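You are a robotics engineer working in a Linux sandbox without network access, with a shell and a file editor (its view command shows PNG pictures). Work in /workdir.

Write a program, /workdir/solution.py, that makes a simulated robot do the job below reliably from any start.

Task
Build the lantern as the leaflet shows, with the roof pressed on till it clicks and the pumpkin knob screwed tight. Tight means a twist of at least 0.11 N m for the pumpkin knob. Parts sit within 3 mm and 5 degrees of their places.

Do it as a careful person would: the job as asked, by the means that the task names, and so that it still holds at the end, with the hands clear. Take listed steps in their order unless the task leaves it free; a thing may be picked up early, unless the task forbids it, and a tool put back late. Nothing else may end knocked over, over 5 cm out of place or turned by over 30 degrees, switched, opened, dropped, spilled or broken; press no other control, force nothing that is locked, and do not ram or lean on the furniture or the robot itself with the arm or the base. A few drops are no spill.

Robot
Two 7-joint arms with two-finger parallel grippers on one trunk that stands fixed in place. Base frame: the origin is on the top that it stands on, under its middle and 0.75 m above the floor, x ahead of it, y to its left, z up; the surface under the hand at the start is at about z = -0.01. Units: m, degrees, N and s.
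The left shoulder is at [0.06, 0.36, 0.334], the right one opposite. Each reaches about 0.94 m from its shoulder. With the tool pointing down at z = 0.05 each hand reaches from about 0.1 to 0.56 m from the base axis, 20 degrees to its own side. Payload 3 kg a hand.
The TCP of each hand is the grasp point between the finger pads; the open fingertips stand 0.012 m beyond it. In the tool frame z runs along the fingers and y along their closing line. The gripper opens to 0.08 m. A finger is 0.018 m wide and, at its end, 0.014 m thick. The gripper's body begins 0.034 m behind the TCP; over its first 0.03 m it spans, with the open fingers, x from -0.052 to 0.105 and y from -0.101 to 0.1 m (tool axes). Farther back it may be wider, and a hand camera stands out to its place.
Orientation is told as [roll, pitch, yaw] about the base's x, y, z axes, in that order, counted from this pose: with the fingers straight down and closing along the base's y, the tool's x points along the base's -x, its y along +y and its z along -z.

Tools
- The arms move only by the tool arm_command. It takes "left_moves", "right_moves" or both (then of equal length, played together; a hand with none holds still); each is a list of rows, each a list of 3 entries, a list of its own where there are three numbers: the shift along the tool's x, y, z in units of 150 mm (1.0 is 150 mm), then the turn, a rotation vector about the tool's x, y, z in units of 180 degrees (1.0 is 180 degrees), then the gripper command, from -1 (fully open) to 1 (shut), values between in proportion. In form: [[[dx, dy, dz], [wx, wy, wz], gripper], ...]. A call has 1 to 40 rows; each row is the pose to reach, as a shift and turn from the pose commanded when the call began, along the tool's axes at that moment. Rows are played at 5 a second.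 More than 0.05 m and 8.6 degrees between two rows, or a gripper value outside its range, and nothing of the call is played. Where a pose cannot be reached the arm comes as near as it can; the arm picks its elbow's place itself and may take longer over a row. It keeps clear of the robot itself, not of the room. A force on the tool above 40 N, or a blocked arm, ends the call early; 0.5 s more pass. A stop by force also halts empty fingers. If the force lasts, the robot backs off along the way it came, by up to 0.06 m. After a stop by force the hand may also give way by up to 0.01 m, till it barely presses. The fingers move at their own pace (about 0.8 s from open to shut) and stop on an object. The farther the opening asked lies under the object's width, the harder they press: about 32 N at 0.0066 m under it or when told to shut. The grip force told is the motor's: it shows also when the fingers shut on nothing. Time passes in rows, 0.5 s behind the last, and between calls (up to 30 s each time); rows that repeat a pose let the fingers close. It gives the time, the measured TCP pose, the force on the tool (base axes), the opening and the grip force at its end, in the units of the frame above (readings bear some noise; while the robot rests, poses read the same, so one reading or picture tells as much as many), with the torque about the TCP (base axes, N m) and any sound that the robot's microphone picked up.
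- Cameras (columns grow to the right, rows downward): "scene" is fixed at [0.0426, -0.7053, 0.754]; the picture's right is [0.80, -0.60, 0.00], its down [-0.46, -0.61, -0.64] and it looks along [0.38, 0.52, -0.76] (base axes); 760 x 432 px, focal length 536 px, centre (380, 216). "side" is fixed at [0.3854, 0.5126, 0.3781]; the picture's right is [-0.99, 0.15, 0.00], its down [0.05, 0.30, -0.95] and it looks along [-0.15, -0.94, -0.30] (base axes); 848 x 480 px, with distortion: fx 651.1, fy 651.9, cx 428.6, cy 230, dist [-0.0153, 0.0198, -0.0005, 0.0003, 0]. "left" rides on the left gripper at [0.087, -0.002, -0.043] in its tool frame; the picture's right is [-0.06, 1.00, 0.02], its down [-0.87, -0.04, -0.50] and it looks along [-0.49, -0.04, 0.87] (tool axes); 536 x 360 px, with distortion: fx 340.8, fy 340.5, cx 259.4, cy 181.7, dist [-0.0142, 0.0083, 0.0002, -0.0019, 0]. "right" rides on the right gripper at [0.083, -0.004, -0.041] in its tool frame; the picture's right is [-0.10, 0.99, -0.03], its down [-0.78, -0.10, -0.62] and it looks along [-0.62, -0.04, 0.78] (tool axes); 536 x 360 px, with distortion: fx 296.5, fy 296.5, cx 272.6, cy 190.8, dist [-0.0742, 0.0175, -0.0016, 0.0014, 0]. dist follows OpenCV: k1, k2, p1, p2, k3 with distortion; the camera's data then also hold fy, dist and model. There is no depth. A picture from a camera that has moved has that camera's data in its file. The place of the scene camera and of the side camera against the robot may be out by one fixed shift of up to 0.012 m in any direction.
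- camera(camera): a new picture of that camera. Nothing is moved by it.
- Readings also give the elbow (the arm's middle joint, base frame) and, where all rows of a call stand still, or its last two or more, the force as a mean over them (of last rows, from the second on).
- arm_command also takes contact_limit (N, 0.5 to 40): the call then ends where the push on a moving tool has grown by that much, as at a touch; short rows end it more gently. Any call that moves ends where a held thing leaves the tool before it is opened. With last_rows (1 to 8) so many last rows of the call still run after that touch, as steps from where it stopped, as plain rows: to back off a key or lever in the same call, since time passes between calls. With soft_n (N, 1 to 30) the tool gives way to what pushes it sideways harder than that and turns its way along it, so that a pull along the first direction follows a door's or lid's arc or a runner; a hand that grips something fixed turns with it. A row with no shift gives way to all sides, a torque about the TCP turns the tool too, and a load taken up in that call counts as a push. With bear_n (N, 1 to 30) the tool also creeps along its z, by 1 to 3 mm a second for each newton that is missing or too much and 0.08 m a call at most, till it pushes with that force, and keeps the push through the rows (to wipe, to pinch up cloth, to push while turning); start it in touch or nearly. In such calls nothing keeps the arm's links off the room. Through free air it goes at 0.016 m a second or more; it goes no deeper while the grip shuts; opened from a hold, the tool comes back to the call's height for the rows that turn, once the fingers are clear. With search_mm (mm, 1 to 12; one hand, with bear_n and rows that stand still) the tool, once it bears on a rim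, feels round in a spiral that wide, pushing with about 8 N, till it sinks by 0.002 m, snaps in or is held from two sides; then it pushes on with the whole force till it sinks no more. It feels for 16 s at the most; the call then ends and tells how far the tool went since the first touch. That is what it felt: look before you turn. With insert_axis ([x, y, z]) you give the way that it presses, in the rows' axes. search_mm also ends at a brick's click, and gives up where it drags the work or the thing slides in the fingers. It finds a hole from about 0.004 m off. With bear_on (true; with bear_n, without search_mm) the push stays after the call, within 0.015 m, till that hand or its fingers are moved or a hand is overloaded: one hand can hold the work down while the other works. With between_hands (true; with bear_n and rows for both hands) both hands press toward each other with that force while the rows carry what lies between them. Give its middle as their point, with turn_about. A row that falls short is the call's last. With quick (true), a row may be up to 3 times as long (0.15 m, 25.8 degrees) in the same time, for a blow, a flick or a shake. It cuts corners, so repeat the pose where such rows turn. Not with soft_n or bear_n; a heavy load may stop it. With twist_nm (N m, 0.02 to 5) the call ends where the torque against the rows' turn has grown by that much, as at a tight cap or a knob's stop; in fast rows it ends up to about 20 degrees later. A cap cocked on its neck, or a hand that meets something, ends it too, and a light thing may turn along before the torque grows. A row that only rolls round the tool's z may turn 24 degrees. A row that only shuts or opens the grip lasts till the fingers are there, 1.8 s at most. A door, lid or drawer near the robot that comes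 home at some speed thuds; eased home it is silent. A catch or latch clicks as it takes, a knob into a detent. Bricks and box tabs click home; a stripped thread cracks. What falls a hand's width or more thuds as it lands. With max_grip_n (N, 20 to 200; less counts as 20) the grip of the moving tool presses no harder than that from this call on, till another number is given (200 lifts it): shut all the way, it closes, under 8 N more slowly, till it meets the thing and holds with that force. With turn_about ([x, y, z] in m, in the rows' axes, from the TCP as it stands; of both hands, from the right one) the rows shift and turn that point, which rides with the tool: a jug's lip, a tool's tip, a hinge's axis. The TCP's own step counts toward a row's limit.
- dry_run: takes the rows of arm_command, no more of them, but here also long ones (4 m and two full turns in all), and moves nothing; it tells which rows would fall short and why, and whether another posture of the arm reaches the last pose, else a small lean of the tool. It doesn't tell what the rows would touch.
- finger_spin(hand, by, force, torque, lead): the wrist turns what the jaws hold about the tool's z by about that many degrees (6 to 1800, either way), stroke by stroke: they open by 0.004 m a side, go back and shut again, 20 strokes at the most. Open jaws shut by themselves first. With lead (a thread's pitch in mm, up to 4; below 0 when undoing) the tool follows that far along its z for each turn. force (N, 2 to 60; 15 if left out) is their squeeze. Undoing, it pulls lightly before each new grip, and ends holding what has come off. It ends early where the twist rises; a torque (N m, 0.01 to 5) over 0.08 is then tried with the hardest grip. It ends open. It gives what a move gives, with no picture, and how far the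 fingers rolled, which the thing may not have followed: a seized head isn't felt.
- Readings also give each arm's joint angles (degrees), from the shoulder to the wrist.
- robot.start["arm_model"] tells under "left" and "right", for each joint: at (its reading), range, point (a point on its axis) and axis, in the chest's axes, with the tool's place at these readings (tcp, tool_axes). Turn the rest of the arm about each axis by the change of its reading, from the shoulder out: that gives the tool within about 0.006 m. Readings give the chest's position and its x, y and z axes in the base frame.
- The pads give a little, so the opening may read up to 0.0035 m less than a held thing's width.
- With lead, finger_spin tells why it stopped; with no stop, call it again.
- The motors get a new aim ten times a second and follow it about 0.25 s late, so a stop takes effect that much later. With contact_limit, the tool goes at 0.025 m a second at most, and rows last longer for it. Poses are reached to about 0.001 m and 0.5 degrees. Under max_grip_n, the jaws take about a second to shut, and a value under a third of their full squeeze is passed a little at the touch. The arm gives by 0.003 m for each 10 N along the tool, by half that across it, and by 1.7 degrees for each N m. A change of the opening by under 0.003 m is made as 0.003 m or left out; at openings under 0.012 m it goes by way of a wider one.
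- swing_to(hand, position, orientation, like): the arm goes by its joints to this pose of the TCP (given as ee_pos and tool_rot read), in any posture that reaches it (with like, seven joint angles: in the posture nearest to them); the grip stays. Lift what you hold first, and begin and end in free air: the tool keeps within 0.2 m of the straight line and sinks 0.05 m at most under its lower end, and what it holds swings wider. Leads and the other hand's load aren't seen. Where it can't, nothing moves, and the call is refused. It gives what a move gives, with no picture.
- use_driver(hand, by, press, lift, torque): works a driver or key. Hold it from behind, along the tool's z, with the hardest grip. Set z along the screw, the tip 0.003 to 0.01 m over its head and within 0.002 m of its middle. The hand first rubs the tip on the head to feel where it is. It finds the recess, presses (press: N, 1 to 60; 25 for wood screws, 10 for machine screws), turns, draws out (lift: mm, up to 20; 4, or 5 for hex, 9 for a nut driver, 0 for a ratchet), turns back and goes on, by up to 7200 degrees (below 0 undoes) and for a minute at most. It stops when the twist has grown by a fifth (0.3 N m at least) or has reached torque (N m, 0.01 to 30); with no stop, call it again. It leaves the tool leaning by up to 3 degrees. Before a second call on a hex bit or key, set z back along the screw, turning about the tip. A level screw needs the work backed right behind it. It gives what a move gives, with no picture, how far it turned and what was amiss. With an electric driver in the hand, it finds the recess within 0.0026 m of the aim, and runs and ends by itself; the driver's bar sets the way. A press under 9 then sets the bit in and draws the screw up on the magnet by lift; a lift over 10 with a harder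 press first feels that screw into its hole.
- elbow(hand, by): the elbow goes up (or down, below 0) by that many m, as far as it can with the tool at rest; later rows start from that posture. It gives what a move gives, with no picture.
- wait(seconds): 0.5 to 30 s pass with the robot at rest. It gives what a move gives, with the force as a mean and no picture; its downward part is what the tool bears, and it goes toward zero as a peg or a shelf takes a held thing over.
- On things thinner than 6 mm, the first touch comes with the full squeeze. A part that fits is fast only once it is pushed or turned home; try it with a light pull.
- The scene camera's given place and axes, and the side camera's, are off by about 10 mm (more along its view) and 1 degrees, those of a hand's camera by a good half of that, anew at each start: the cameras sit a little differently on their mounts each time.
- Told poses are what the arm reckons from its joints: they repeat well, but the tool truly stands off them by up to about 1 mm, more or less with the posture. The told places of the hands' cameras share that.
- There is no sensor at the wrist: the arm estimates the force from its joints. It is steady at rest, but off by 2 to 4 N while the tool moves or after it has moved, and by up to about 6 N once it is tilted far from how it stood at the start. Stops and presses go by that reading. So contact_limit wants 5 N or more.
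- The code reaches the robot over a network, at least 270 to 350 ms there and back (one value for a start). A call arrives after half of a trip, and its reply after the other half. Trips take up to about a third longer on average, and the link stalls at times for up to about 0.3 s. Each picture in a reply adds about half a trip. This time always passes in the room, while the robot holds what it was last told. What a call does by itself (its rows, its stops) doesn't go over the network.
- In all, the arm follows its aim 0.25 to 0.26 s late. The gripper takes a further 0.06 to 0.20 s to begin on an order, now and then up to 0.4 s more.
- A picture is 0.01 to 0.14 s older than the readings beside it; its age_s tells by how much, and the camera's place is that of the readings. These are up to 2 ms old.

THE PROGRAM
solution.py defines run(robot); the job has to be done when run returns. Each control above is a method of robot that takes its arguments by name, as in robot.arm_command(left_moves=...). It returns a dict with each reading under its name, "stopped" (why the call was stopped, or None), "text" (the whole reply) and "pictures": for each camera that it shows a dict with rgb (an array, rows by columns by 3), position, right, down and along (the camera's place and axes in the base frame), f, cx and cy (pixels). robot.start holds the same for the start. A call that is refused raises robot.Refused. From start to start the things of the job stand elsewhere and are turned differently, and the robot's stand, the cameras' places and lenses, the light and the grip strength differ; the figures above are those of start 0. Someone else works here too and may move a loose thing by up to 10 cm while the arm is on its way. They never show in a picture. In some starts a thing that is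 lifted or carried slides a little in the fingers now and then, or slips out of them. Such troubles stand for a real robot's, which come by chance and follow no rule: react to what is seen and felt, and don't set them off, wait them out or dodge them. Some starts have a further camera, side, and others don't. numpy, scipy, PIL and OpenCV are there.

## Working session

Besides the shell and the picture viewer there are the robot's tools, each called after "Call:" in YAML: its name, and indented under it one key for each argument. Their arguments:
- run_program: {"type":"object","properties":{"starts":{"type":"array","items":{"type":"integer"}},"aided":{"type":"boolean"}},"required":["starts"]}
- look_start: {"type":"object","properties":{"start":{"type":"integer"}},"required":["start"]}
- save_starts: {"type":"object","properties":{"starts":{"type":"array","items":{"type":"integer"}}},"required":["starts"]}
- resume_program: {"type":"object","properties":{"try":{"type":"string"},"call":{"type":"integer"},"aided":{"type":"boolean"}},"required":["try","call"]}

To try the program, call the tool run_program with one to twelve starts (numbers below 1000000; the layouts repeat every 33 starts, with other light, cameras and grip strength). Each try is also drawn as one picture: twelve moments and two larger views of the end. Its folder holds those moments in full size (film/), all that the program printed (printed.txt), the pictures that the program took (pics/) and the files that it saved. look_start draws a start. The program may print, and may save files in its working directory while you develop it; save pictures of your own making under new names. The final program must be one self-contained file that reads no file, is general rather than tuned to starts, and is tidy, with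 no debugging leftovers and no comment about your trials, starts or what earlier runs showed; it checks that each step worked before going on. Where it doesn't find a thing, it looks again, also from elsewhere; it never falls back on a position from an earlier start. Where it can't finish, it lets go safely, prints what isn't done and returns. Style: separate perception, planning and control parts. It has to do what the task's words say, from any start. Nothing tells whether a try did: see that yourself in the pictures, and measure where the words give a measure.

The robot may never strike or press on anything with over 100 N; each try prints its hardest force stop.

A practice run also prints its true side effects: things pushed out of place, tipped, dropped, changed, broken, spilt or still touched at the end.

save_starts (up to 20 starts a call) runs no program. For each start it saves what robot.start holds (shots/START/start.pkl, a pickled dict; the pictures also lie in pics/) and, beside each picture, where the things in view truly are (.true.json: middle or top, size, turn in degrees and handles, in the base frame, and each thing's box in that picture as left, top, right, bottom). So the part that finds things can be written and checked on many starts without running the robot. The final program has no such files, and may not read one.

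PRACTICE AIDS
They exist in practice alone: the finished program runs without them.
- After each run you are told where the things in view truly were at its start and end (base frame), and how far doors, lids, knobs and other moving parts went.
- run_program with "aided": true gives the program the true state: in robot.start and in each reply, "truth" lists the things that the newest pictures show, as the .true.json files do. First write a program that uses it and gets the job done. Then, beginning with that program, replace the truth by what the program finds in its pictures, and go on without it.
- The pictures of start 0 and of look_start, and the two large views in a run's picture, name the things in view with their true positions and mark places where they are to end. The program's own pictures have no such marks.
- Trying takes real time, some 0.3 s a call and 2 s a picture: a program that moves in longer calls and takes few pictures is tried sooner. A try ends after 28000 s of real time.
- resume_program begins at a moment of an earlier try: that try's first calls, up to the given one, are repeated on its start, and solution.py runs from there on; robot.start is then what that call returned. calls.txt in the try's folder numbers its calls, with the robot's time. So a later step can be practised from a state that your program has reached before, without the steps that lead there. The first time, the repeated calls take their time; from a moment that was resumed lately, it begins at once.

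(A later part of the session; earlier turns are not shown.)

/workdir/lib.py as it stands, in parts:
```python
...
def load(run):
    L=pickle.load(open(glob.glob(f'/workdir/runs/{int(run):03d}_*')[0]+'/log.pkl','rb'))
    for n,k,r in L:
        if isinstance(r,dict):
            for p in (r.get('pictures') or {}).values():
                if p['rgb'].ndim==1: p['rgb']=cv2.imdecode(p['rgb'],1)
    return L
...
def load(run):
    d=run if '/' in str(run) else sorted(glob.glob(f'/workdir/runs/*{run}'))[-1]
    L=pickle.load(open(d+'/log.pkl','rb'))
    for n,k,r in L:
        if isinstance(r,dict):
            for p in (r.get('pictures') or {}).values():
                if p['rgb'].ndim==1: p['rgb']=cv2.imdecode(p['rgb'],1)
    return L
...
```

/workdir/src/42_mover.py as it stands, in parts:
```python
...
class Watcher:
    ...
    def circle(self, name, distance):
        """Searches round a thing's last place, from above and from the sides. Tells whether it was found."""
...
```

Call:
run_program:
  starts: [401,402,403,404,405,406,407,408,409,410,411,412]

```text
start 401: the program ran to its end; ended at 1131 s after 754 calls; force stops 0; side effects: none; picture: runs/060_start401/film.png
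truly, at the start (base frame, m): lantern frame middle [0.308, -0.135, 0.044], turned -121.0 degrees; battery candle middle [0.16, -0.119, 0.033], turned -59.0 degrees; orange pane middle [0.353, -0.309, 0.042], turned -98.0 degrees; green pane middle [0.262, -0.295, 0.042], turned 82.0 degrees; purple pane middle [0.303, -0.301, 0.042], turned -98.0 degrees; yellow pane middle [0.399, -0.316, 0.042], turned 82.0 degrees; lantern roof middle [0.222, 0.061, 0.029], turned -7.0 degrees; pumpkin knob middle [0.117, -0.191, 0.012], turned 132.0 degrees; lantern leaflet middle [0.571, -0.126, 0.13], turned -97.0 degrees; skeleton arm middle [0.266, -0.47, 0.093], turned -90.0 degrees; skeleton arm middle [0.222, -0.471, 0.093], turned -90.0 degrees; limb holder middle [0.221, -0.475, 0.033], turned -90.0 degrees; skeleton leg middle [0.144, -0.451, 0.042], turned -90.0 degrees; skeleton leg middle [0.145, -0.499, 0.042], turned -90.0 degrees; pane holder middle [0.328, -0.305, 0.007], turned 82.0 degrees; thumb knob middle [0.452, 0.15, 0.017], turned 57.0 degrees
truly, at the end (base frame, m): lantern frame middle [0.306, -0.135, 0.044], turned -137.0 degrees; battery candle middle [0.306, -0.136, 0.047], turned -121.0 degrees; orange pane middle [0.271, -0.169, 0.05], turned -47.0 degrees; green pane middle [0.34, -0.17, 0.05], turned 43.0 degrees; purple pane middle [0.341, -0.102, 0.05], turned -47.0 degrees; yellow pane middle [0.273, -0.1, 0.05], turned 43.0 degrees; lantern roof middle [0.306, -0.135, 0.114], turned -47.0 degrees; pumpkin knob middle [0.306, -0.135, 0.151], turned 115.0 degrees; pane holder middle [0.328, -0.305, 0.007], turned 82.0 degrees; lantern leaflet middle [0.571, -0.126, 0.13], turned -97.0 degrees; skeleton leg middle [0.144, -0.451, 0.042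], turned -90.0 degrees; skeleton arm middle [0.222, -0.471, 0.093], turned -90.0 degrees; skeleton arm middle [0.266, -0.47, 0.093], turned -90.0 degrees; thumb knob middle [0.452, 0.15, 0.017], turned 57.0 degrees; limb holder middle [0.221, -0.475, 0.033], turned -90.0 degrees; green spider leg middle [0.313, 0.264, 0.03], turned -90.0 degrees
Setback: a swing fell short: stopped (left hand): the held thing left the tool; the commanded pose is now the measured one
Setback: the roof slipped out of the fingers
The lantern is built.

start 402: the program ran to its end; ended at 1200 s after 717 calls; force stops 0; side effects: none; picture: runs/060_start402/film.png
truly, at the start (base frame, m): lantern frame middle [0.357, -0.325, 0.043], turned -130.0 degrees; battery candle middle [0.176, -0.439, 0.033], turned -105.0 degrees; orange pane middle [0.243, -0.536, 0.042], turned 87.0 degrees; green pane middle [0.339, -0.542, 0.042], turned 87.0 degrees; purple pane middle [0.289, -0.539, 0.042], turned -93.0 degrees; yellow pane middle [0.381, -0.544, 0.042], turned -93.0 degrees; lantern roof middle [0.297, -0.146, 0.028], turned -92.0 degrees; pumpkin knob middle [0.065, -0.478, 0.012], turned 48.0 degrees; pane holder middle [0.314, -0.54, 0.006], turned -93.0 degrees; skeleton arm middle [0.279, -0.69, 0.093], turned -86.0 degrees; thumb knob middle [0.424, -0.017, 0.017], turned 82.0 degrees; skeleton arm middle [0.235, -0.693, 0.093], turned -86.0 degrees; lantern leaflet middle [0.579, -0.281, 0.13], turned -94.0 degrees; sweet dish middle [0.424, 0.098, 0.012], turned 94.0 degrees; limb holder middle [0.235, -0.697, 0.032], turned -86.0 degrees; skeleton leg middle [0.157, -0.678, 0.042], turned -86.0 degrees
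truly, at the end (base frame, m): lantern frame middle [0.357, -0.325, 0.043], turned -143.0 degrees; battery candle middle [0.357, -0.324, 0.047], turned -81.0 degrees; orange pane middle [0.319, -0.354, 0.05], turned 127.0 degrees; green pane middle [0.386, -0.363, 0.05], turned -143.0 degrees; purple pane middle [0.395, -0.295, 0.05], turned -53.0 degrees; yellow pane middle [0.328, -0.286, 0.05], turned 37.0 degrees; lantern roof middle [0.357, -0.325, 0.114], turned -143.0 degrees; pumpkin knob middle [0.357, -0.325, 0.15], turned -140.0 degrees; lantern leaflet middle [0.579, -0.281, 0.13], turned -94.0 degrees; pane holder middle [0.312, -0.54, 0.006], turned -94.0 degrees; skeleton arm middle [0.279, -0.69, 0.093], turned -86.0 degrees; thumb knob middle [0.424, -0.017, 0.017], turned 82.0 degrees; skeleton arm middle [0.235, -0.693, 0.093], turned -86.0 degrees; limb holder middle [0.235, -0.697, 0.032], turned -86.0 degrees; green spider leg middle [0.325, 0.048, 0.03], turned -86.0 degrees; green spider leg middle [0.283, 0.046, 0.03], turned -86.0 degrees
The lantern is built.

start 403: the program ran to its end; ended at 1251 s after 744 calls; force stops 0; side effects: none; picture: runs/060_start403/film.png
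truly, at the start (base frame, m): lantern frame middle [0.314, -0.271, 0.039], turned -94.0 degrees; battery candle middle [0.175, -0.244, 0.029], turned -42.0 degrees; orange pane middle [0.328, -0.017, 0.038], turned 120.0 degrees; green pane middle [0.248, -0.063, 0.038], turned -60.0 degrees; purple pane middle [0.292, -0.038, 0.038], turned 120.0 degrees; yellow pane middle [0.208, -0.086, 0.038], turned -60.0 degrees; lantern roof middle [0.298, -0.439, 0.024], turned -88.0 degrees; pumpkin knob middle [0.162, -0.45, 0.008], turned -123.0 degrees; lantern leaflet middle [0.569, -0.221, 0.126], turned -88.0 degrees; thumb knob middle [0.454, 0.043, 0.013], turned 99.0 degrees; skeleton arm middle [0.23, -0.632, 0.089], turned -90.0 degrees; skeleton arm middle [0.186, -0.632, 0.089], turned -90.0 degrees; sweet dish middle [0.427, 0.134, 0.007], turned 88.0 degrees; green spider leg middle [0.331, 0.101, 0.026], turned -90.0 degrees; limb holder middle [0.185, -0.635, 0.028], turned -90.0 degrees; skeleton leaflet middle [0.434, -0.816, 0.126], turned -133.0 degrees
truly, at the end (base frame, m): lantern frame middle [0.313, -0.27, 0.039], turned -97.0 degrees; battery candle middle [0.313, -0.27, 0.043], turned -51.0 degrees; orange pane middle [0.265, -0.265, 0.046], turned -97.0 degrees; green pane middle [0.308, -0.317, 0.046], turned 173.0 degrees; purple pane middle [0.361, -0.276, 0.046], turned 83.0 degrees; yellow pane middle [0.319, -0.222, 0.046], turned 173.0 degrees; lantern roof middle [0.313, -0.27, 0.109], turned -97.0 degrees; pumpkin knob middle [0.313, -0.27, 0.146], turned -115.0 degrees; pane holder middle [0.27, -0.05, 0.002], turned -60.0 degrees; lantern leaflet middle [0.569, -0.221, 0.126], turned -88.0 degrees; green spider leg middle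 [0.205, 0.102, 0.026], turned -90.0 degrees; green spider leg middle [0.247, 0.102, 0.026], turned -90.0 degrees; green spider leg middle [0.289, 0.102, 0.026], turned -90.0 degrees; green leg holder middle [0.268, 0.13, 0.006], turned -90.0 degrees; green spider leg middle [0.331, 0.101, 0.026], turned -90.0 degrees; thumb knob middle [0.454, 0.043, 0.013], turned 99.0 degrees
The lantern is built.

start 404: the program ran to its end; ended at 1096 s after 672 calls; force stops 0; side effects: none; picture: runs/060_start404/film.png
truly, at the start (base frame, m): lantern frame middle [0.303, -0.141, 0.043], turned 98.0 degrees; battery candle middle [0.078, -0.141, 0.032], turned -23.0 degrees; orange pane middle [0.237, -0.009, 0.041], turned 97.0 degrees; green pane middle [0.374, 0.007, 0.041], turned -83.0 degrees; purple pane middle [0.333, 0.002, 0.041], turned 97.0 degrees; yellow pane middle [0.28, -0.004, 0.041], turned -83.0 degrees; lantern roof middle [0.338, -0.4, 0.028], turned 178.0 degrees; pumpkin knob middle [0.169, -0.209, 0.011], turned -137.0 degrees; skeleton arm middle [0.303, -0.553, 0.092], turned -85.0 degrees; lantern leaflet middle [0.57, -0.097, 0.129], turned -80.0 degrees; skeleton arm middle [0.259, -0.557, 0.092], turned -85.0 degrees; limb holder middle [0.259, -0.561, 0.032], turned -85.0 degrees; skeleton leg middle [0.18, -0.545, 0.041], turned -85.0 degrees; skeleton leg middle [0.185, -0.592, 0.041], turned -85.0 degrees; thumb knob middle [0.366, 0.096, 0.016], turned 110.0 degrees; skeleton leaflet middle [0.506, -0.683, 0.129], turned -78.0 degrees
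truly, at the end (base frame, m): lantern frame middle [0.303, -0.141, 0.043], turned 95.0 degrees; orange pane middle [0.255, -0.145, 0.049], turned 95.0 degrees; green pane middle [0.307, -0.188, 0.049], turned -175.0 degrees; purple pane middle [0.351, -0.137, 0.049], turned 95.0 degrees; yellow pane middle [0.299, -0.093, 0.049], turned -175.0 degrees; lantern roof middle [0.303, -0.141, 0.113], turned -85.0 degrees; pumpkin knob middle [0.303, -0.141, 0.15], turned 93.0 degrees; pane holder middle [0.303, -0.001, 0.006], turned -83.0 degrees; lantern leaflet middle [0.57, -0.097, 0.129], turned -80.0 degrees; thumb knob middle [0.366, 0.096, 0.016], turned 110.0 degrees; green spider leg middle [0.203, 0.174, 0.029], turned -85.0 degrees; green spider leg middle [0.286, 0.182, 0.029], turned -85.0 degrees; green spider leg middle [0.245, 0.178, 0.029], turned -85.0 degrees; green spider leg middle [0.328, 0.186, 0.029], turned -85.0 degrees; green leg holder middle [0.263, 0.209, 0.009], turned -85.0 degrees; skeleton arm middle [0.303, -0.553, 0.092], turned -85.0 degrees
The lantern is built.

start 405: the program ran to its end; ended at 1108 s after 705 calls; force stops 0; side effects: none; picture: runs/060_start405/film.png
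truly, at the start (base frame, m): lantern frame middle [0.409, -0.189, 0.04], turned 75.0 degrees; battery candle middle [0.335, -0.371, 0.03], turned 93.0 degrees; orange pane middle [0.324, 0.011, 0.039], turned 123.0 degrees; green pane middle [0.366, 0.038, 0.039], turned 123.0 degrees; purple pane middle [0.285, -0.014, 0.039], turned -57.0 degrees; yellow pane middle [0.401, 0.061, 0.039], turned -57.0 degrees; lantern roof middle [0.175, -0.213, 0.025], turned 173.0 degrees; pumpkin knob middle [0.386, -0.412, 0.009], turned 55.0 degrees; lantern leaflet middle [0.592, -0.125, 0.127], turned -84.0 degrees; skeleton leaflet middle [0.503, -0.665, 0.127], turned -84.0 degrees; skeleton arm middle [0.285, -0.547, 0.09], turned -88.0 degrees; thumb knob middle [0.415, 0.145, 0.014], turned 134.0 degrees; skeleton arm middle [0.241, -0.549, 0.09], turned -88.0 degrees; sweet dish middle [0.446, 0.268, 0.009], turned 66.0 degrees; green spider leg middle [0.35, 0.19, 0.027], turned -88.0 degrees; pane holder middle [0.345, 0.025, 0.003], turned -57.0 degrees
truly, at the end (base frame, m): lantern frame middle [0.408, -0.189, 0.04], turned 63.0 degrees; battery candle middle [0.408, -0.19, 0.044], turned 171.0 degrees; orange pane middle [0.387, -0.233, 0.047], turned -26.0 degrees; green pane middle [0.452, -0.21, 0.047], turned 64.0 degrees; purple pane middle [0.43, -0.146, 0.047], turned -26.0 degrees; yellow pane middle [0.365, -0.168, 0.047], turned -116.0 degrees; lantern roof middle [0.408, -0.189, 0.111], turned 153.0 degrees; pumpkin knob middle [0.408, -0.189, 0.147], turned 134.0 degrees; lantern leaflet middle [0.592, -0.125, 0.127], turned -84.0 degrees; pane holder middle [0.345, 0.025, 0.003], turned -57.0 degrees; green spider leg middle [0.224, 0.185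, 0.027], turned -88.0 degrees; green spider leg middle [0.266, 0.187, 0.027], turned -88.0 degrees; thumb knob middle [0.415, 0.145, 0.014], turned 134.0 degrees; green spider leg middle [0.308, 0.189, 0.027], turned -88.0 degrees; skeleton arm middle [0.285, -0.547, 0.09], turned -88.0 degrees; green spider leg middle [0.35, 0.19, 0.027], turned -88.0 degrees
The lantern is built.

start 406: the program ran to its end; ended at 1748 s after 981 calls; force stops 0; side effects: none; picture: runs/060_start406/film.png
truly, at the start (base frame, m): lantern frame middle [0.357, -0.206, 0.041], turned -120.0 degrees; battery candle middle [0.125, -0.452, 0.031], turned -62.0 degrees; orange pane middle [0.341, -0.033, 0.04], turned 87.0 degrees; green pane middle [0.433, -0.038, 0.04], turned -93.0 degrees; purple pane middle [0.392, -0.036, 0.04], turned 87.0 degrees; yellow pane middle [0.295, -0.031, 0.04], turned -93.0 degrees; lantern roof middle [0.347, -0.378, 0.026], turned 101.0 degrees; pumpkin knob middle [0.184, -0.254, 0.01], turned -102.0 degrees; lantern leaflet middle [0.584, -0.275, 0.128], turned -88.0 degrees; thumb knob middle [0.377, 0.14, 0.015], turned 112.0 degrees; pane holder middle [0.366, -0.034, 0.004], turned -93.0 degrees; sweet dish middle [0.429, 0.213, 0.009], turned 93.0 degrees; skeleton arm middle [0.268, -0.571, 0.091], turned -87.0 degrees; green spider leg middle [0.329, 0.166, 0.028], turned -87.0 degrees; green spider leg middle [0.287, 0.164, 0.028], turned -87.0 degrees; spider leaflet middle [0.58, 0.391, 0.128], turned -87.0 degrees
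truly, at the end (base frame, m): lantern frame middle [0.358, -0.206, 0.041], turned -125.0 degrees; battery candle middle [0.358, -0.207, 0.045], turned -27.0 degrees; orange pane middle [0.331, -0.245, 0.048], turned 145.0 degrees; green pane middle [0.397, -0.233, 0.048], turned -125.0 degrees; purple pane middle [0.386, -0.166, 0.048], turned 145.0 degrees; yellow pane middle [0.318, -0.179, 0.048], turned -125.0 degrees; lantern roof middle [0.358, -0.206, 0.111], turned 55.0 degrees; pumpkin knob middle [0.358, -0.206, 0.148], turned -9.0 degrees; lantern leaflet middle [0.584, -0.275, 0.128], turned -88.0 degrees; pane holder middle [0.366, -0.034, 0.004], turned -93.0 degrees; green spider leg middle [0.204, 0.16, 0.028], turned -87.0 degrees; green spider leg middle [0.246, 0.162, 0.028], turned -87.0 degrees; thumb knob middle [0.377, 0.14, 0.015], turned 112.0 degrees; skeleton arm middle [0.268, -0.571, 0.091], turned -87.0 degrees; green spider leg middle [0.287, 0.164, 0.028], turned -87.0 degrees; skeleton arm middle [0.224, -0.573, 0.091], turned -87.0 degrees
Setback: neither hand has room to get the candle to its seat
Setback: neither hand has room to get the candle to its seat
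Setback: neither hand has room to get the candle to its seat
Setback: the candle slipped out of the fingers
Setback: the candle was not where it had been
Setback: the candle slipped out of the fingers
Setback: a swing fell short: stopped (left hand): the held thing left the tool; the commanded pose is now the measured one
Setback: the green pane slipped out of the fingers
Setback: the frame was not where it had been
The lantern is built.

start 407: the program ran to its end; ended at 1151 s after 719 calls; force stops 0; side effects: none; picture: runs/060_start407/film.png
truly, at the start (base frame, m): lantern frame middle [0.321, -0.126, 0.045], turned 6.0 degrees; battery candle middle [0.209, -0.137, 0.035], turned -135.0 degrees; orange pane middle [0.368, 0.053, 0.044], turned -79.0 degrees; green pane middle [0.409, 0.061, 0.044], turned -79.0 degrees; purple pane middle [0.273, 0.035, 0.044], turned -79.0 degrees; yellow pane middle [0.319, 0.043, 0.044], turned -79.0 degrees; lantern roof middle [0.356, -0.291, 0.03], turned 18.0 degrees; pumpkin knob middle [0.204, -0.346, 0.014], turned 164.0 degrees; skeleton leaflet middle [0.458, -0.648, 0.132], turned -89.0 degrees; lantern leaflet middle [0.569, -0.094, 0.132], turned -89.0 degrees; skeleton arm middle [0.28, -0.527, 0.095], turned -87.0 degrees; skeleton arm middle [0.236, -0.53, 0.095], turned -87.0 degrees; thumb knob middle [0.389, 0.167, 0.019], turned 116.0 degrees; pane holder middle [0.343, 0.048, 0.008], turned -79.0 degrees; limb holder middle [0.236, -0.534, 0.034], turned -87.0 degrees; sweet dish middle [0.431, 0.259, 0.014], turned 93.0 degrees
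truly, at the end (base frame, m): lantern frame middle [0.32, -0.126, 0.045], turned 2.0 degrees; battery candle middle [0.32, -0.127, 0.049], turned -133.0 degrees; orange pane middle [0.272, -0.129, 0.052], turned -87.0 degrees; green pane middle [0.323, -0.174, 0.052], turned -177.0 degrees; purple pane middle [0.368, -0.124, 0.052], turned -87.0 degrees; yellow pane middle [0.318, -0.079, 0.052], turned -177.0 degrees; lantern roof middle [0.32, -0.126, 0.115], turned 92.0 degrees; pumpkin knob middle [0.32, -0.126, 0.152], turned 166.0 degrees; pane holder middle [0.343, 0.048, 0.008], turned -79.0 degrees; lantern leaflet middle [0.569, -0.094, 0.132], turned -89.0 degrees; thumb knob middle [0.389, 0.167, 0.019], turned 116.0 degrees; green spider leg middle [0.289, 0.208, 0.032], turned -87.0 degrees; green spider leg middle [0.331, 0.211, 0.032], turned -87.0 degrees; skeleton leg middle [0.158, -0.515, 0.044], turned -87.0 degrees; green spider leg middle [0.247, 0.206, 0.032], turned -87.0 degrees; green spider leg middle [0.206, 0.203, 0.032], turned -87.0 degrees
The lantern is built.

start 408: the program ran to its end; ended at 1455 s after 820 calls; force stops 0; side effects: none; picture: runs/060_start408/film.png
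truly, at the start (base frame, m): lantern frame middle [0.236, -0.244, 0.045], turned 139.0 degrees; battery candle middle [0.406, -0.17, 0.035], turned 59.0 degrees; orange pane middle [0.342, -0.459, 0.044], turned 59.0 degrees; green pane middle [0.224, -0.388, 0.044], turned -121.0 degrees; purple pane middle [0.307, -0.437, 0.044], turned 59.0 degrees; yellow pane middle [0.263, -0.411, 0.044], turned -121.0 degrees; lantern roof middle [0.308, -0.027, 0.03], turned -113.0 degrees; pumpkin knob middle [0.362, -0.272, 0.014], turned -106.0 degrees; skeleton arm middle [0.207, -0.585, 0.095], turned -96.0 degrees; skeleton arm middle [0.163, -0.58, 0.095], turned -96.0 degrees; pane holder middle [0.285, -0.424, 0.008], turned -121.0 degrees; thumb knob middle [0.416, 0.071, 0.019], turned 126.0 degrees; skeleton leaflet middle [0.383, -0.74, 0.132], turned -114.0 degrees; lantern leaflet middle [0.571, -0.306, 0.132], turned -101.0 degrees; limb holder middle [0.162, -0.584, 0.034], turned -96.0 degrees; green spider leg middle [0.375, 0.136, 0.032], turned -96.0 degrees
truly, at the end (base frame, m): lantern frame middle [0.256, -0.217, 0.045], turned 130.0 degrees; battery candle middle [0.255, -0.218, 0.049], turned -50.0 degrees; orange pane middle [0.22, -0.248, 0.052], turned -50.0 degrees; green pane middle [0.287, -0.254, 0.052], turned 40.0 degrees; purple pane middle [0.293, -0.186, 0.052], turned 130.0 degrees; yellow pane middle [0.225, -0.18, 0.052], turned -140.0 degrees; lantern roof middle [0.256, -0.217, 0.115], turned -140.0 degrees; pumpkin knob middle [0.256, -0.217, 0.152], turned -6.0 degrees; pane holder middle [0.285, -0.424, 0.008], turned -121.0 degrees; lantern leaflet middle [0.571, -0.306, 0.132], turned -101.0 degrees; thumb knob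 middle [0.416, 0.071, 0.019], turned 126.0 degrees; skeleton arm middle [0.207, -0.585, 0.095], turned -96.0 degrees; skeleton arm middle [0.163, -0.58, 0.095], turned -96.0 degrees; skeleton leg middle [0.088, -0.553, 0.044], turned -96.0 degrees; green spider leg middle [0.291, 0.144, 0.032], turned -96.0 degrees; skull middle [-0.023, -0.546, 0.022], turned -48.0 degrees
Setback: the candle was not where it had been
The lantern is built.

start 409: the program ran to its end; ended at 1195 s after 749 calls; force stops 0; side effects: none; picture: runs/060_start409/film.png
truly, at the start (base frame, m): lantern frame middle [0.344, -0.138, 0.04], turned -159.0 degrees; battery candle middle [0.216, -0.283, 0.029], turned 149.0 degrees; orange pane middle [0.179, 0.047, 0.038], turned 86.0 degrees; green pane middle [0.133, 0.05, 0.038], turned -94.0 degrees; purple pane middle [0.229, 0.044, 0.038], turned 86.0 degrees; yellow pane middle [0.27, 0.041, 0.038], turned -94.0 degrees; lantern roof middle [0.35, -0.302, 0.025], turned -1.0 degrees; pumpkin knob middle [0.256, -0.189, 0.008], turned -92.0 degrees; skeleton arm middle [0.277, -0.496, 0.089], turned -84.0 degrees; lantern leaflet middle [0.583, -0.105, 0.126], turned -81.0 degrees; skeleton leaflet middle [0.475, -0.668, 0.126], turned -90.0 degrees; skeleton arm middle [0.233, -0.501, 0.089], turned -84.0 degrees; thumb knob middle [0.412, 0.148, 0.013], turned 115.0 degrees; limb holder middle [0.233, -0.505, 0.029], turned -84.0 degrees; skeleton leg middle [0.154, -0.489, 0.038], turned -84.0 degrees; green spider leg middle [0.297, 0.243, 0.026], turned -84.0 degrees
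truly, at the end (base frame, m): lantern frame middle [0.345, -0.138, 0.04], turned -172.0 degrees; battery candle middle [0.345, -0.138, 0.043], turned 173.0 degrees; orange pane middle [0.297, -0.145, 0.046], turned 98.0 degrees; green pane middle [0.352, -0.185, 0.046], turned -172.0 degrees; purple pane middle [0.392, -0.13, 0.046], turned 99.0 degrees; yellow pane middle [0.337, -0.09, 0.046], turned -172.0 degrees; lantern roof middle [0.345, -0.138, 0.11], turned -82.0 degrees; pumpkin knob middle [0.345, -0.138, 0.146], turned 142.0 degrees; lantern leaflet middle [0.583, -0.105, 0.126], turned -81.0 degrees; pane holder middle [0.204, 0.046, 0.003], turned -94.0 degrees; thumb knob middle [0.412, 0.148, 0.013], turned 115.0 degrees; skeleton arm middle [0.277, -0.496, 0.089], turned -84.0 degrees; skeleton leg middle [0.154, -0.489, 0.038], turned -84.0 degrees; skeleton arm middle [0.233, -0.501, 0.089], turned -84.0 degrees; green spider leg middle [0.171, 0.23, 0.026], turned -84.0 degrees; green spider leg middle [0.213, 0.235, 0.026], turned -84.0 degrees
The lantern is built.

start 410: the program ran to its end; ended at 2582 s after 1550 calls; force stops 0; side effects: spider knob tipped; spider knob was pushed out of place; picture: runs/060_start410/film.png
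truly, at the start (base frame, m): lantern frame middle [0.21, -0.252, 0.043], turned 44.0 degrees; battery candle middle [0.195, -0.062, 0.033], turned 79.0 degrees; orange pane middle [0.37, 0.016, 0.042], turned -111.0 degrees; green pane middle [0.324, 0.034, 0.042], turned -111.0 degrees; purple pane middle [0.281, 0.051, 0.042], turned -111.0 degrees; yellow pane middle [0.409, 0.001, 0.042], turned -111.0 degrees; lantern roof middle [0.385, -0.28, 0.028], turned -12.0 degrees; pumpkin knob middle [0.362, -0.066, 0.012], turned 91.0 degrees; lantern leaflet middle [0.608, -0.143, 0.13], turned -82.0 degrees; skeleton arm middle [0.32, -0.498, 0.093], turned -83.0 degrees; skeleton leaflet middle [0.544, -0.63, 0.13], turned -84.0 degrees; skeleton arm middle [0.276, -0.503, 0.093], turned -83.0 degrees; pane holder middle [0.347, 0.025, 0.006], turned -111.0 degrees; limb holder middle [0.276, -0.507, 0.032], turned -83.0 degrees; thumb knob middle [0.429, 0.168, 0.017], turned 136.0 degrees
truly, at the end (base frame, m): lantern frame middle [0.213, -0.146, 0.043], turned 32.0 degrees; battery candle middle [0.212, -0.147, 0.047], turned 6.0 degrees; orange pane middle [0.172, -0.172, 0.05], turned -58.0 degrees; green pane middle [0.239, -0.187, 0.05], turned -148.0 degrees; purple pane middle [0.253, -0.12, 0.05], turned -57.0 degrees; yellow pane middle [0.187, -0.106, 0.05], turned 32.0 degrees; lantern roof middle [0.213, -0.146, 0.113], turned -58.0 degrees; pumpkin knob middle [0.213, -0.146, 0.15], turned 61.0 degrees; skeleton arm middle [0.32, -0.498, 0.093], turned -83.0 degrees; skeleton arm middle [0.276, -0.503, 0.093], turned -83.0 degrees; pane holder middle [0.348, 0.025, 0.006], turned -111.0 degrees; lantern leaflet middle [0.608, -0.143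, 0.13], turned -82.0 degrees; limb holder middle [0.276, -0.507, 0.032], turned -83.0 degrees; skeleton leg middle [0.197, -0.492, 0.042], turned -83.0 degrees; skeleton leg middle [0.203, -0.54, 0.042], turned -83.0 degrees; skeleton leaflet middle [0.544, -0.63, 0.13], turned -84.0 degrees
Setback: a swing fell short: stopped (left hand): the held thing left the tool; the commanded pose is now the measured one
Setback: the yellow pane slipped out of the fingers
Setback: a swing fell short: stopped (left hand): the held thing left the tool; the commanded pose is now the measured one
Setback: the yellow pane slipped out of the fingers
Setback: the yellow pane was not where it had been
Setback: the yellow pane was not where it had been
Setback: the yellow pane was not where it had been
The lantern is built.

start 411: the program ran to its end; ended at 2032 s after 1231 calls; force stops 0; side effects: none; picture: runs/060_start411/film.png
truly, at the start (base frame, m): lantern frame middle [0.337, -0.322, 0.045], turned -60.0 degrees; battery candle middle [0.06, -0.554, 0.034], turned 177.0 degrees; orange pane middle [0.246, -0.174, 0.043], turned 86.0 degrees; green pane middle [0.296, -0.177, 0.043], turned 86.0 degrees; purple pane middle [0.337, -0.18, 0.043], turned -94.0 degrees; yellow pane middle [0.2, -0.171, 0.043], turned -94.0 degrees; lantern roof middle [0.267, -0.527, 0.03], turned -86.0 degrees; pumpkin knob middle [0.18, -0.257, 0.013], turned 144.0 degrees; lantern leaflet middle [0.576, -0.218, 0.131], turned -98.0 degrees; thumb knob middle [0.46, -0.005, 0.018], turned 72.0 degrees; spider leaflet middle [0.641, 0.239, 0.131], turned -94.0 degrees; skeleton arm middle [0.216, -0.678, 0.094], turned -94.0 degrees; sweet dish middle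 [0.471, 0.129, 0.013], turned 55.0 degrees; green spider leg middle [0.365, 0.046, 0.031], turned -94.0 degrees; skeleton arm middle [0.172, -0.675, 0.094], turned -94.0 degrees; pane holder middle [0.271, -0.176, 0.008], turned -94.0 degrees
truly, at the end (base frame, m): lantern frame middle [0.337, -0.322, 0.045], turned -71.0 degrees; battery candle middle [0.337, -0.322, 0.048], turned -13.0 degrees; orange pane middle [0.292, -0.338, 0.051], turned -71.0 degrees; green pane middle [0.354, -0.367, 0.051], turned 19.0 degrees; purple pane middle [0.382, -0.305, 0.051], turned -71.0 degrees; yellow pane middle [0.321, -0.276, 0.051], turned -161.0 degrees; lantern roof middle [0.337, -0.322, 0.115], turned 19.0 degrees; pumpkin knob middle [0.337, -0.322, 0.152], turned -120.0 degrees; pane holder middle [0.271, -0.176, 0.008], turned -94.0 degrees; lantern leaflet middle [0.576, -0.218, 0.131], turned -98.0 degrees; skeleton arm middle [0.216, -0.678, 0.094], turned -94.0 degrees; skeleton arm middle [0.172, -0.675, 0.094], turned -94.0 degrees; thumb knob middle [0.46, -0.005, 0.018], turned 72.0 degrees; skeleton leaflet middle [0.39, -0.822, 0.131], turned -87.0 degrees; green spider leg middle [0.365, 0.046, 0.031], turned -94.0 degrees; green spider leg middle [0.324, 0.049, 0.031], turned -94.0 degrees
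Setback: the orange pane was not where it had been
Setback: the frame was not where it had been
Setback: the knob does not go into its seat
Setback: the knob does not go into its seat
The lantern is built.

start 412: the program ran to its end; ended at 2501 s after 1220 calls; force stops 0; side effects: none; picture: runs/060_start412/film.png
truly, at the start (base frame, m): lantern frame middle [0.248, -0.222, 0.043], turned -66.0 degrees; battery candle middle [0.07, -0.231, 0.033], turned -66.0 degrees; orange pane middle [0.151, 0.012, 0.042], turned 83.0 degrees; green pane middle [0.197, 0.007, 0.042], turned -97.0 degrees; purple pane middle [0.288, -0.005, 0.042], turned -97.0 degrees; yellow pane middle [0.247, 0.0, 0.042], turned 83.0 degrees; lantern roof middle [0.307, -0.422, 0.028], turned -9.0 degrees; pumpkin knob middle [0.139, -0.474, 0.012], turned 54.0 degrees; thumb knob middle [0.463, 0.047, 0.017], turned 72.0 degrees; skeleton arm middle [0.192, -0.564, 0.093], turned -96.0 degrees; skeleton arm middle [0.148, -0.56, 0.093], turned -96.0 degrees; lantern leaflet middle [0.524, -0.28, 0.13], turned -96.0 degrees; limb holder middle [0.147, -0.564, 0.032], turned -96.0 degrees; green spider leg middle [0.365, 0.155, 0.03], turned -96.0 degrees; skeleton leaflet middle [0.319, -0.76, 0.13], turned -104.0 degrees; sweet dish middle [0.467, 0.23, 0.012], turned 94.0 degrees
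truly, at the end (base frame, m): lantern frame middle [0.249, -0.222, 0.043], turned -73.0 degrees; battery candle middle [0.248, -0.222, 0.047], turned -138.0 degrees; orange pane middle [0.202, -0.236, 0.05], turned -73.0 degrees; green pane middle [0.263, -0.267, 0.05], turned -163.0 degrees; purple pane middle [0.295, -0.207, 0.05], turned -73.0 degrees; yellow pane middle [0.234, -0.176, 0.05], turned 17.0 degrees; lantern roof middle [0.249, -0.222, 0.113], turned 16.0 degrees; pumpkin knob middle [0.249, -0.222, 0.15], turned 28.0 degrees; pane holder middle [0.262, -0.002, 0.006], turned -98.0 degrees; lantern leaflet middle [0.524, -0.28, 0.13], turned -96.0 degrees; skeleton arm middle [0.192, -0.564, 0.093], turned -96.0 degrees; skeleton arm middle [0.148, -0.56, 0.093], turned -96.0 degrees; skull middle [-0.054, -0.516, 0.02], turned -106.0 degrees; skeleton leg middle [0.074, -0.532, 0.042], turned -96.0 degrees; thumb knob middle [0.463, 0.047, 0.017], turned 72.0 degrees; limb holder middle [0.147, -0.564, 0.032], turned -96.0 degrees
Setback: neither hand has room to get the knob to its seat
Setback: neither hand has room to get the knob to its seat
Setback: neither hand has room to get the knob to its seat
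Setback: neither hand has room to get the knob to its seat
Setback: neither hand has room to get the knob to its seat
Setback: the right hand did not get hold of the knob
Setback: neither hand has room to get the knob to its seat
Setback: neither hand has room to get the knob to its seat
Setback: neither hand has room to get the knob to its seat
Setback: neither hand has room to get the knob to its seat
Setback: neither hand has room to get the knob to its seat
Setback: neither hand has room to get the knob to its seat
Setback: neither hand has room to get the knob to its seat
Setback: neither hand has room to get the knob to its seat
Setback: neither hand has room to get the knob to its seat
Setback: neither hand has room to get the knob to its seat
Setback: neither hand has room to get the knob to its seat
Setback: neither hand has room to get the knob to its seat
Setback: the right arm cannot go on from this posture
Setback: the right hand did not get hold of the knob
Setback: the right hand did not get hold of the knob
The lantern is built.
```

```bash
cd /workdir && md5sum solution.py old/final_060.py && cat pics.py && ls runs/060_start410/pics | wc -l && ls runs/060_start410/pics | head -8 && ls runs/060_start410/film && sed -n 1,5p runs/060_start410/calls.txt
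```

```text
899c9b232ac804024c933fa4d28e6e81  solution.py
899c9b232ac804024c933fa4d28e6e81  old/final_060.py
import cv2,glob,numpy as np,sys,os
d,a,b=sys.argv[1],int(sys.argv[2]),int(sys.argv[3]); step=int(sys.argv[4]) if len(sys.argv)>4 else 1
F=sorted((int(os.path.basename(f).split('_')[0]),f) for f in glob.glob(f'runs/{d}/pics/*.png'))
ims=[]
for n,f in [x for x in F if a<=x[0]<=b][::step][:12]:
    im=cv2.resize(cv2.imread(f),(536,360)); cv2.putText(im,f.split('/')[-1],(5,15),0,.5,(0,0,255),1); ims.append(im)
while len(ims)%3: ims.append(ims[0]*0)
cv2.imwrite('v/a.png',np.vstack([np.hstack(ims[i:i+3]) for i in range(0,len(ims),3)]))
838
000_left.json
000_left.png
000_right.json
000_right.png
000_scene.json
000_scene.png
000_side.json
000_side.png
00_0s.png
01_51s.png
02_117s.png
03_250s.png
04_409s.png
05_624s.png
06_855s.png
07_1054s.png
08_1298s.png
09_1776s.png
10_2185s.png
11_2582s.png
1 1.7 s arm_command
2 3.4 s arm_command
3 6.1 s swing_to
4 8.0 s swing_to
5 9.5 s swing_to
```

View /workdir/runs/060_start410/film.png

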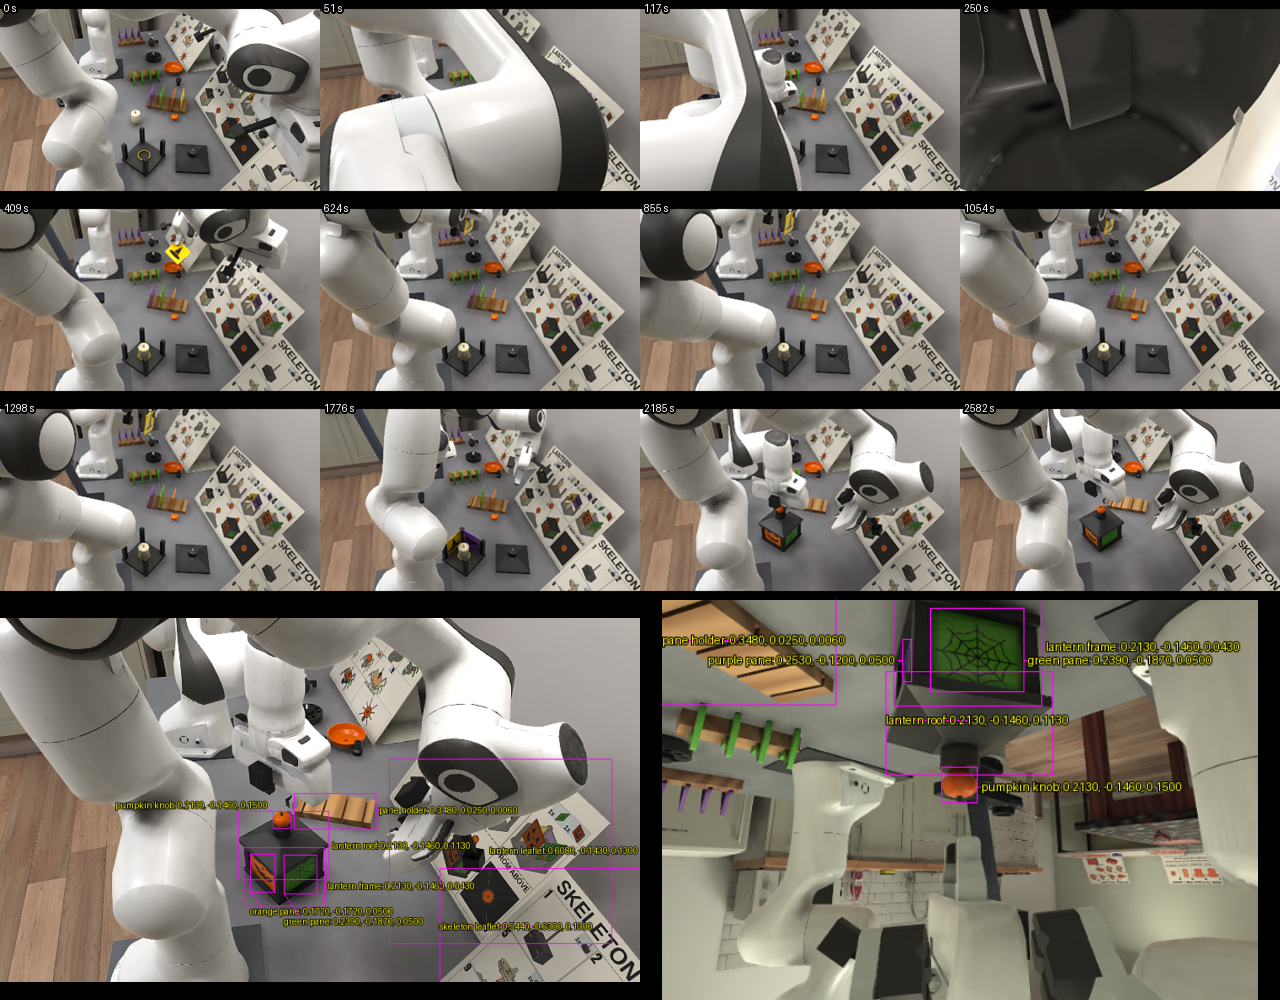

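View /workdir/runs/060_start404/film.png

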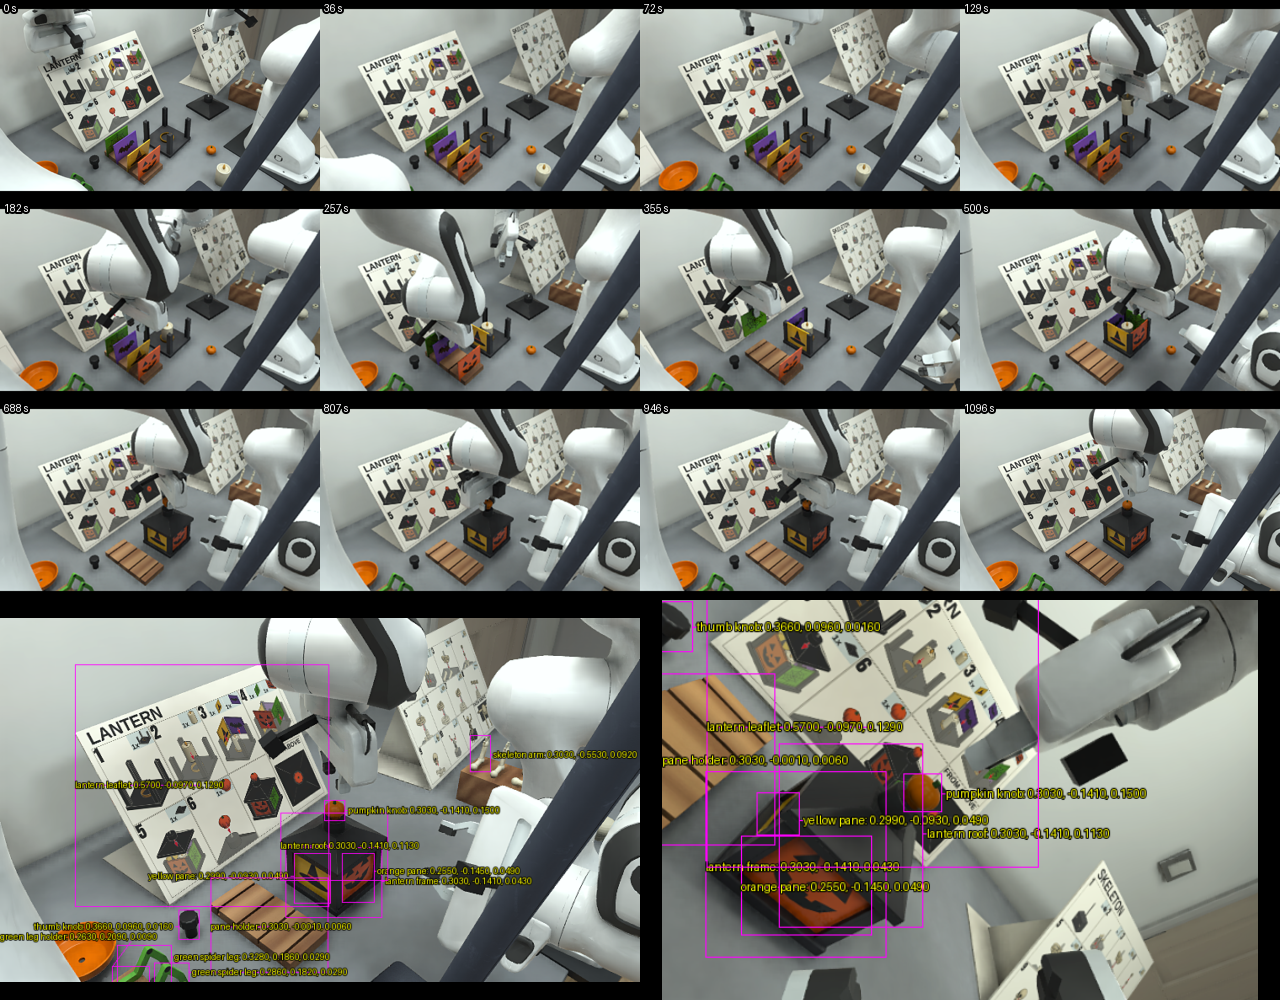

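```bash
cd /workdir && python3 - <<'E'
import cv2,glob,numpy as np
F=sorted(glob.glob('runs/060_start410/film/*.png')); ims=[]
for f in F:
    im=cv2.imread(f); h,w=im.shape[:2]
    c=cv2.resize(im[0:int(h*.5),int(w*.28):int(w*.72)],(600,388),interpolation=cv2.INTER_CUBIC); cv2.putText(c,f.split('/')[-1],(5,20),0,.7,(0,255,255),2); ims.append(c)
ims=[ims[i] for i in (0,4,5,6,7,8)]
cv2.imwrite('v/a.png',np.vstack([np.hstack(ims[i:i+3]) for i in (0,3)]))
E
python3 - <<'E'
import glob,json,os
d='/workdir/runs/060_start410'
C=[l.split() for l in open(d+'/calls.txt')]
F=sorted((int(os.path.basename(f).split('_')[0]),f) for f in glob.glob(d+'/pics/*.json'))
print(len(F),[n for n,f in F][:12], json.load(open(F[10][1])).keys())
cams=[c for c in C if c[3]=='camera']
print(len(cams))
E
```

```text
419 [0, 0, 0, 0, 8, 15, 18, 22, 25, 29, 32, 36] dict_keys(['position', 'right', 'down', 'along', 'f', 'cx', 'cy', 'fy', 'dist', 'model', 'age_s'])
415
```

View /workdir/v/a.png

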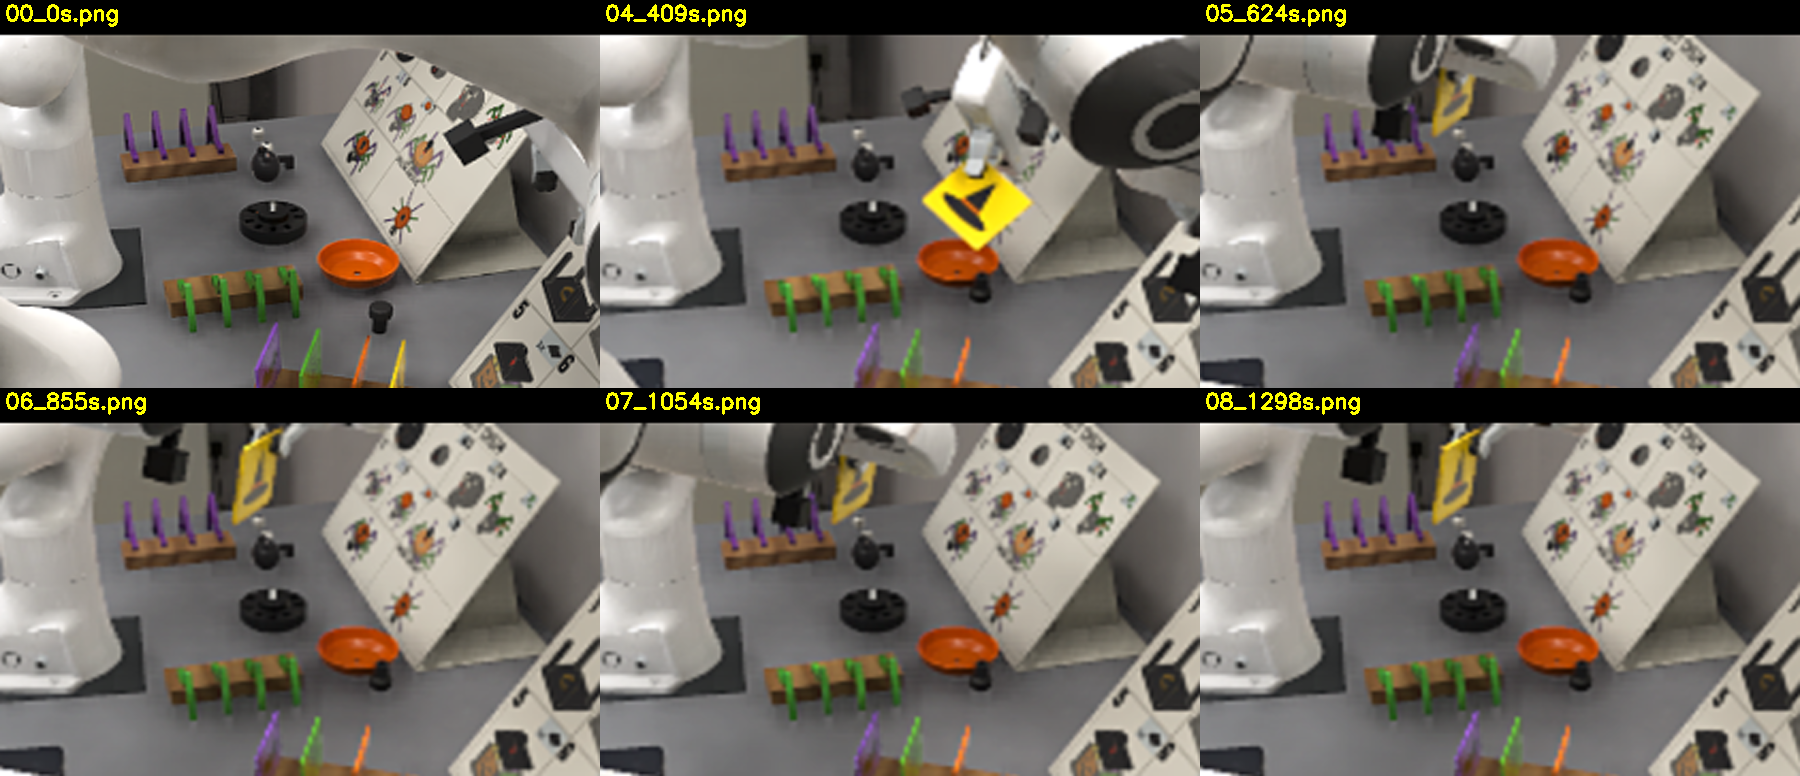

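```bash
cd /workdir && python3 - <<'E'
import glob,json,os,cv2,numpy as np
d='/workdir/runs/060_start410'
C={int(l.split()[0]):l.split() for l in open(d+'/calls.txt')}
F=sorted((int(os.path.basename(f).split('_')[0]),f) for f in glob.glob(d+'/pics/*.json'))
P=np.array([0.429,0.168,0.017]); ims=[]
for n,f in F:
    if n==0 or n not in C or float(C[n][1])>420: continue
    j=json.load(open(f)); v=P-j['position']; z=v@j['along']
    if z<0.05: continue
    u,w=j['cx']+j['f']*(v@j['right'])/z, j['cy']+j['f']*(v@j['down'])/z
    if 0<u<536 and 0<w<360:
        im=cv2.imread(f[:-4]+'png'); cv2.circle(im,(int(u),int(w)),22,(0,0,255),1); cv2.putText(im,f'{os.path.basename(f)} {C[n][1]}s',(5,18),0,.6,(0,0,255),2); ims.append(im); print(n,C[n][1],end='; ')
ims=ims[-9:] if len(ims)<=9 else ims[3:][:12]
while len(ims)%3: ims.append(ims[0]*0)
cv2.imwrite('/workdir/v/a.png',np.vstack([np.hstack(ims[i:i+3]) for i in range(0,len(ims),3)]))
E
```

```text
15 22.4; 22 30.7; 25 33.9; 57 69.8; 61 75.5; 64 78.8; 68 105.6; 72 109.7; 75 114.6; 79 125.0; 171 290.2; 176 296.2; 180 304.4; 185 313.4; 190 323.9; 194 333.0; 205 362.1; 210 374.4; 216 385.1; 
```

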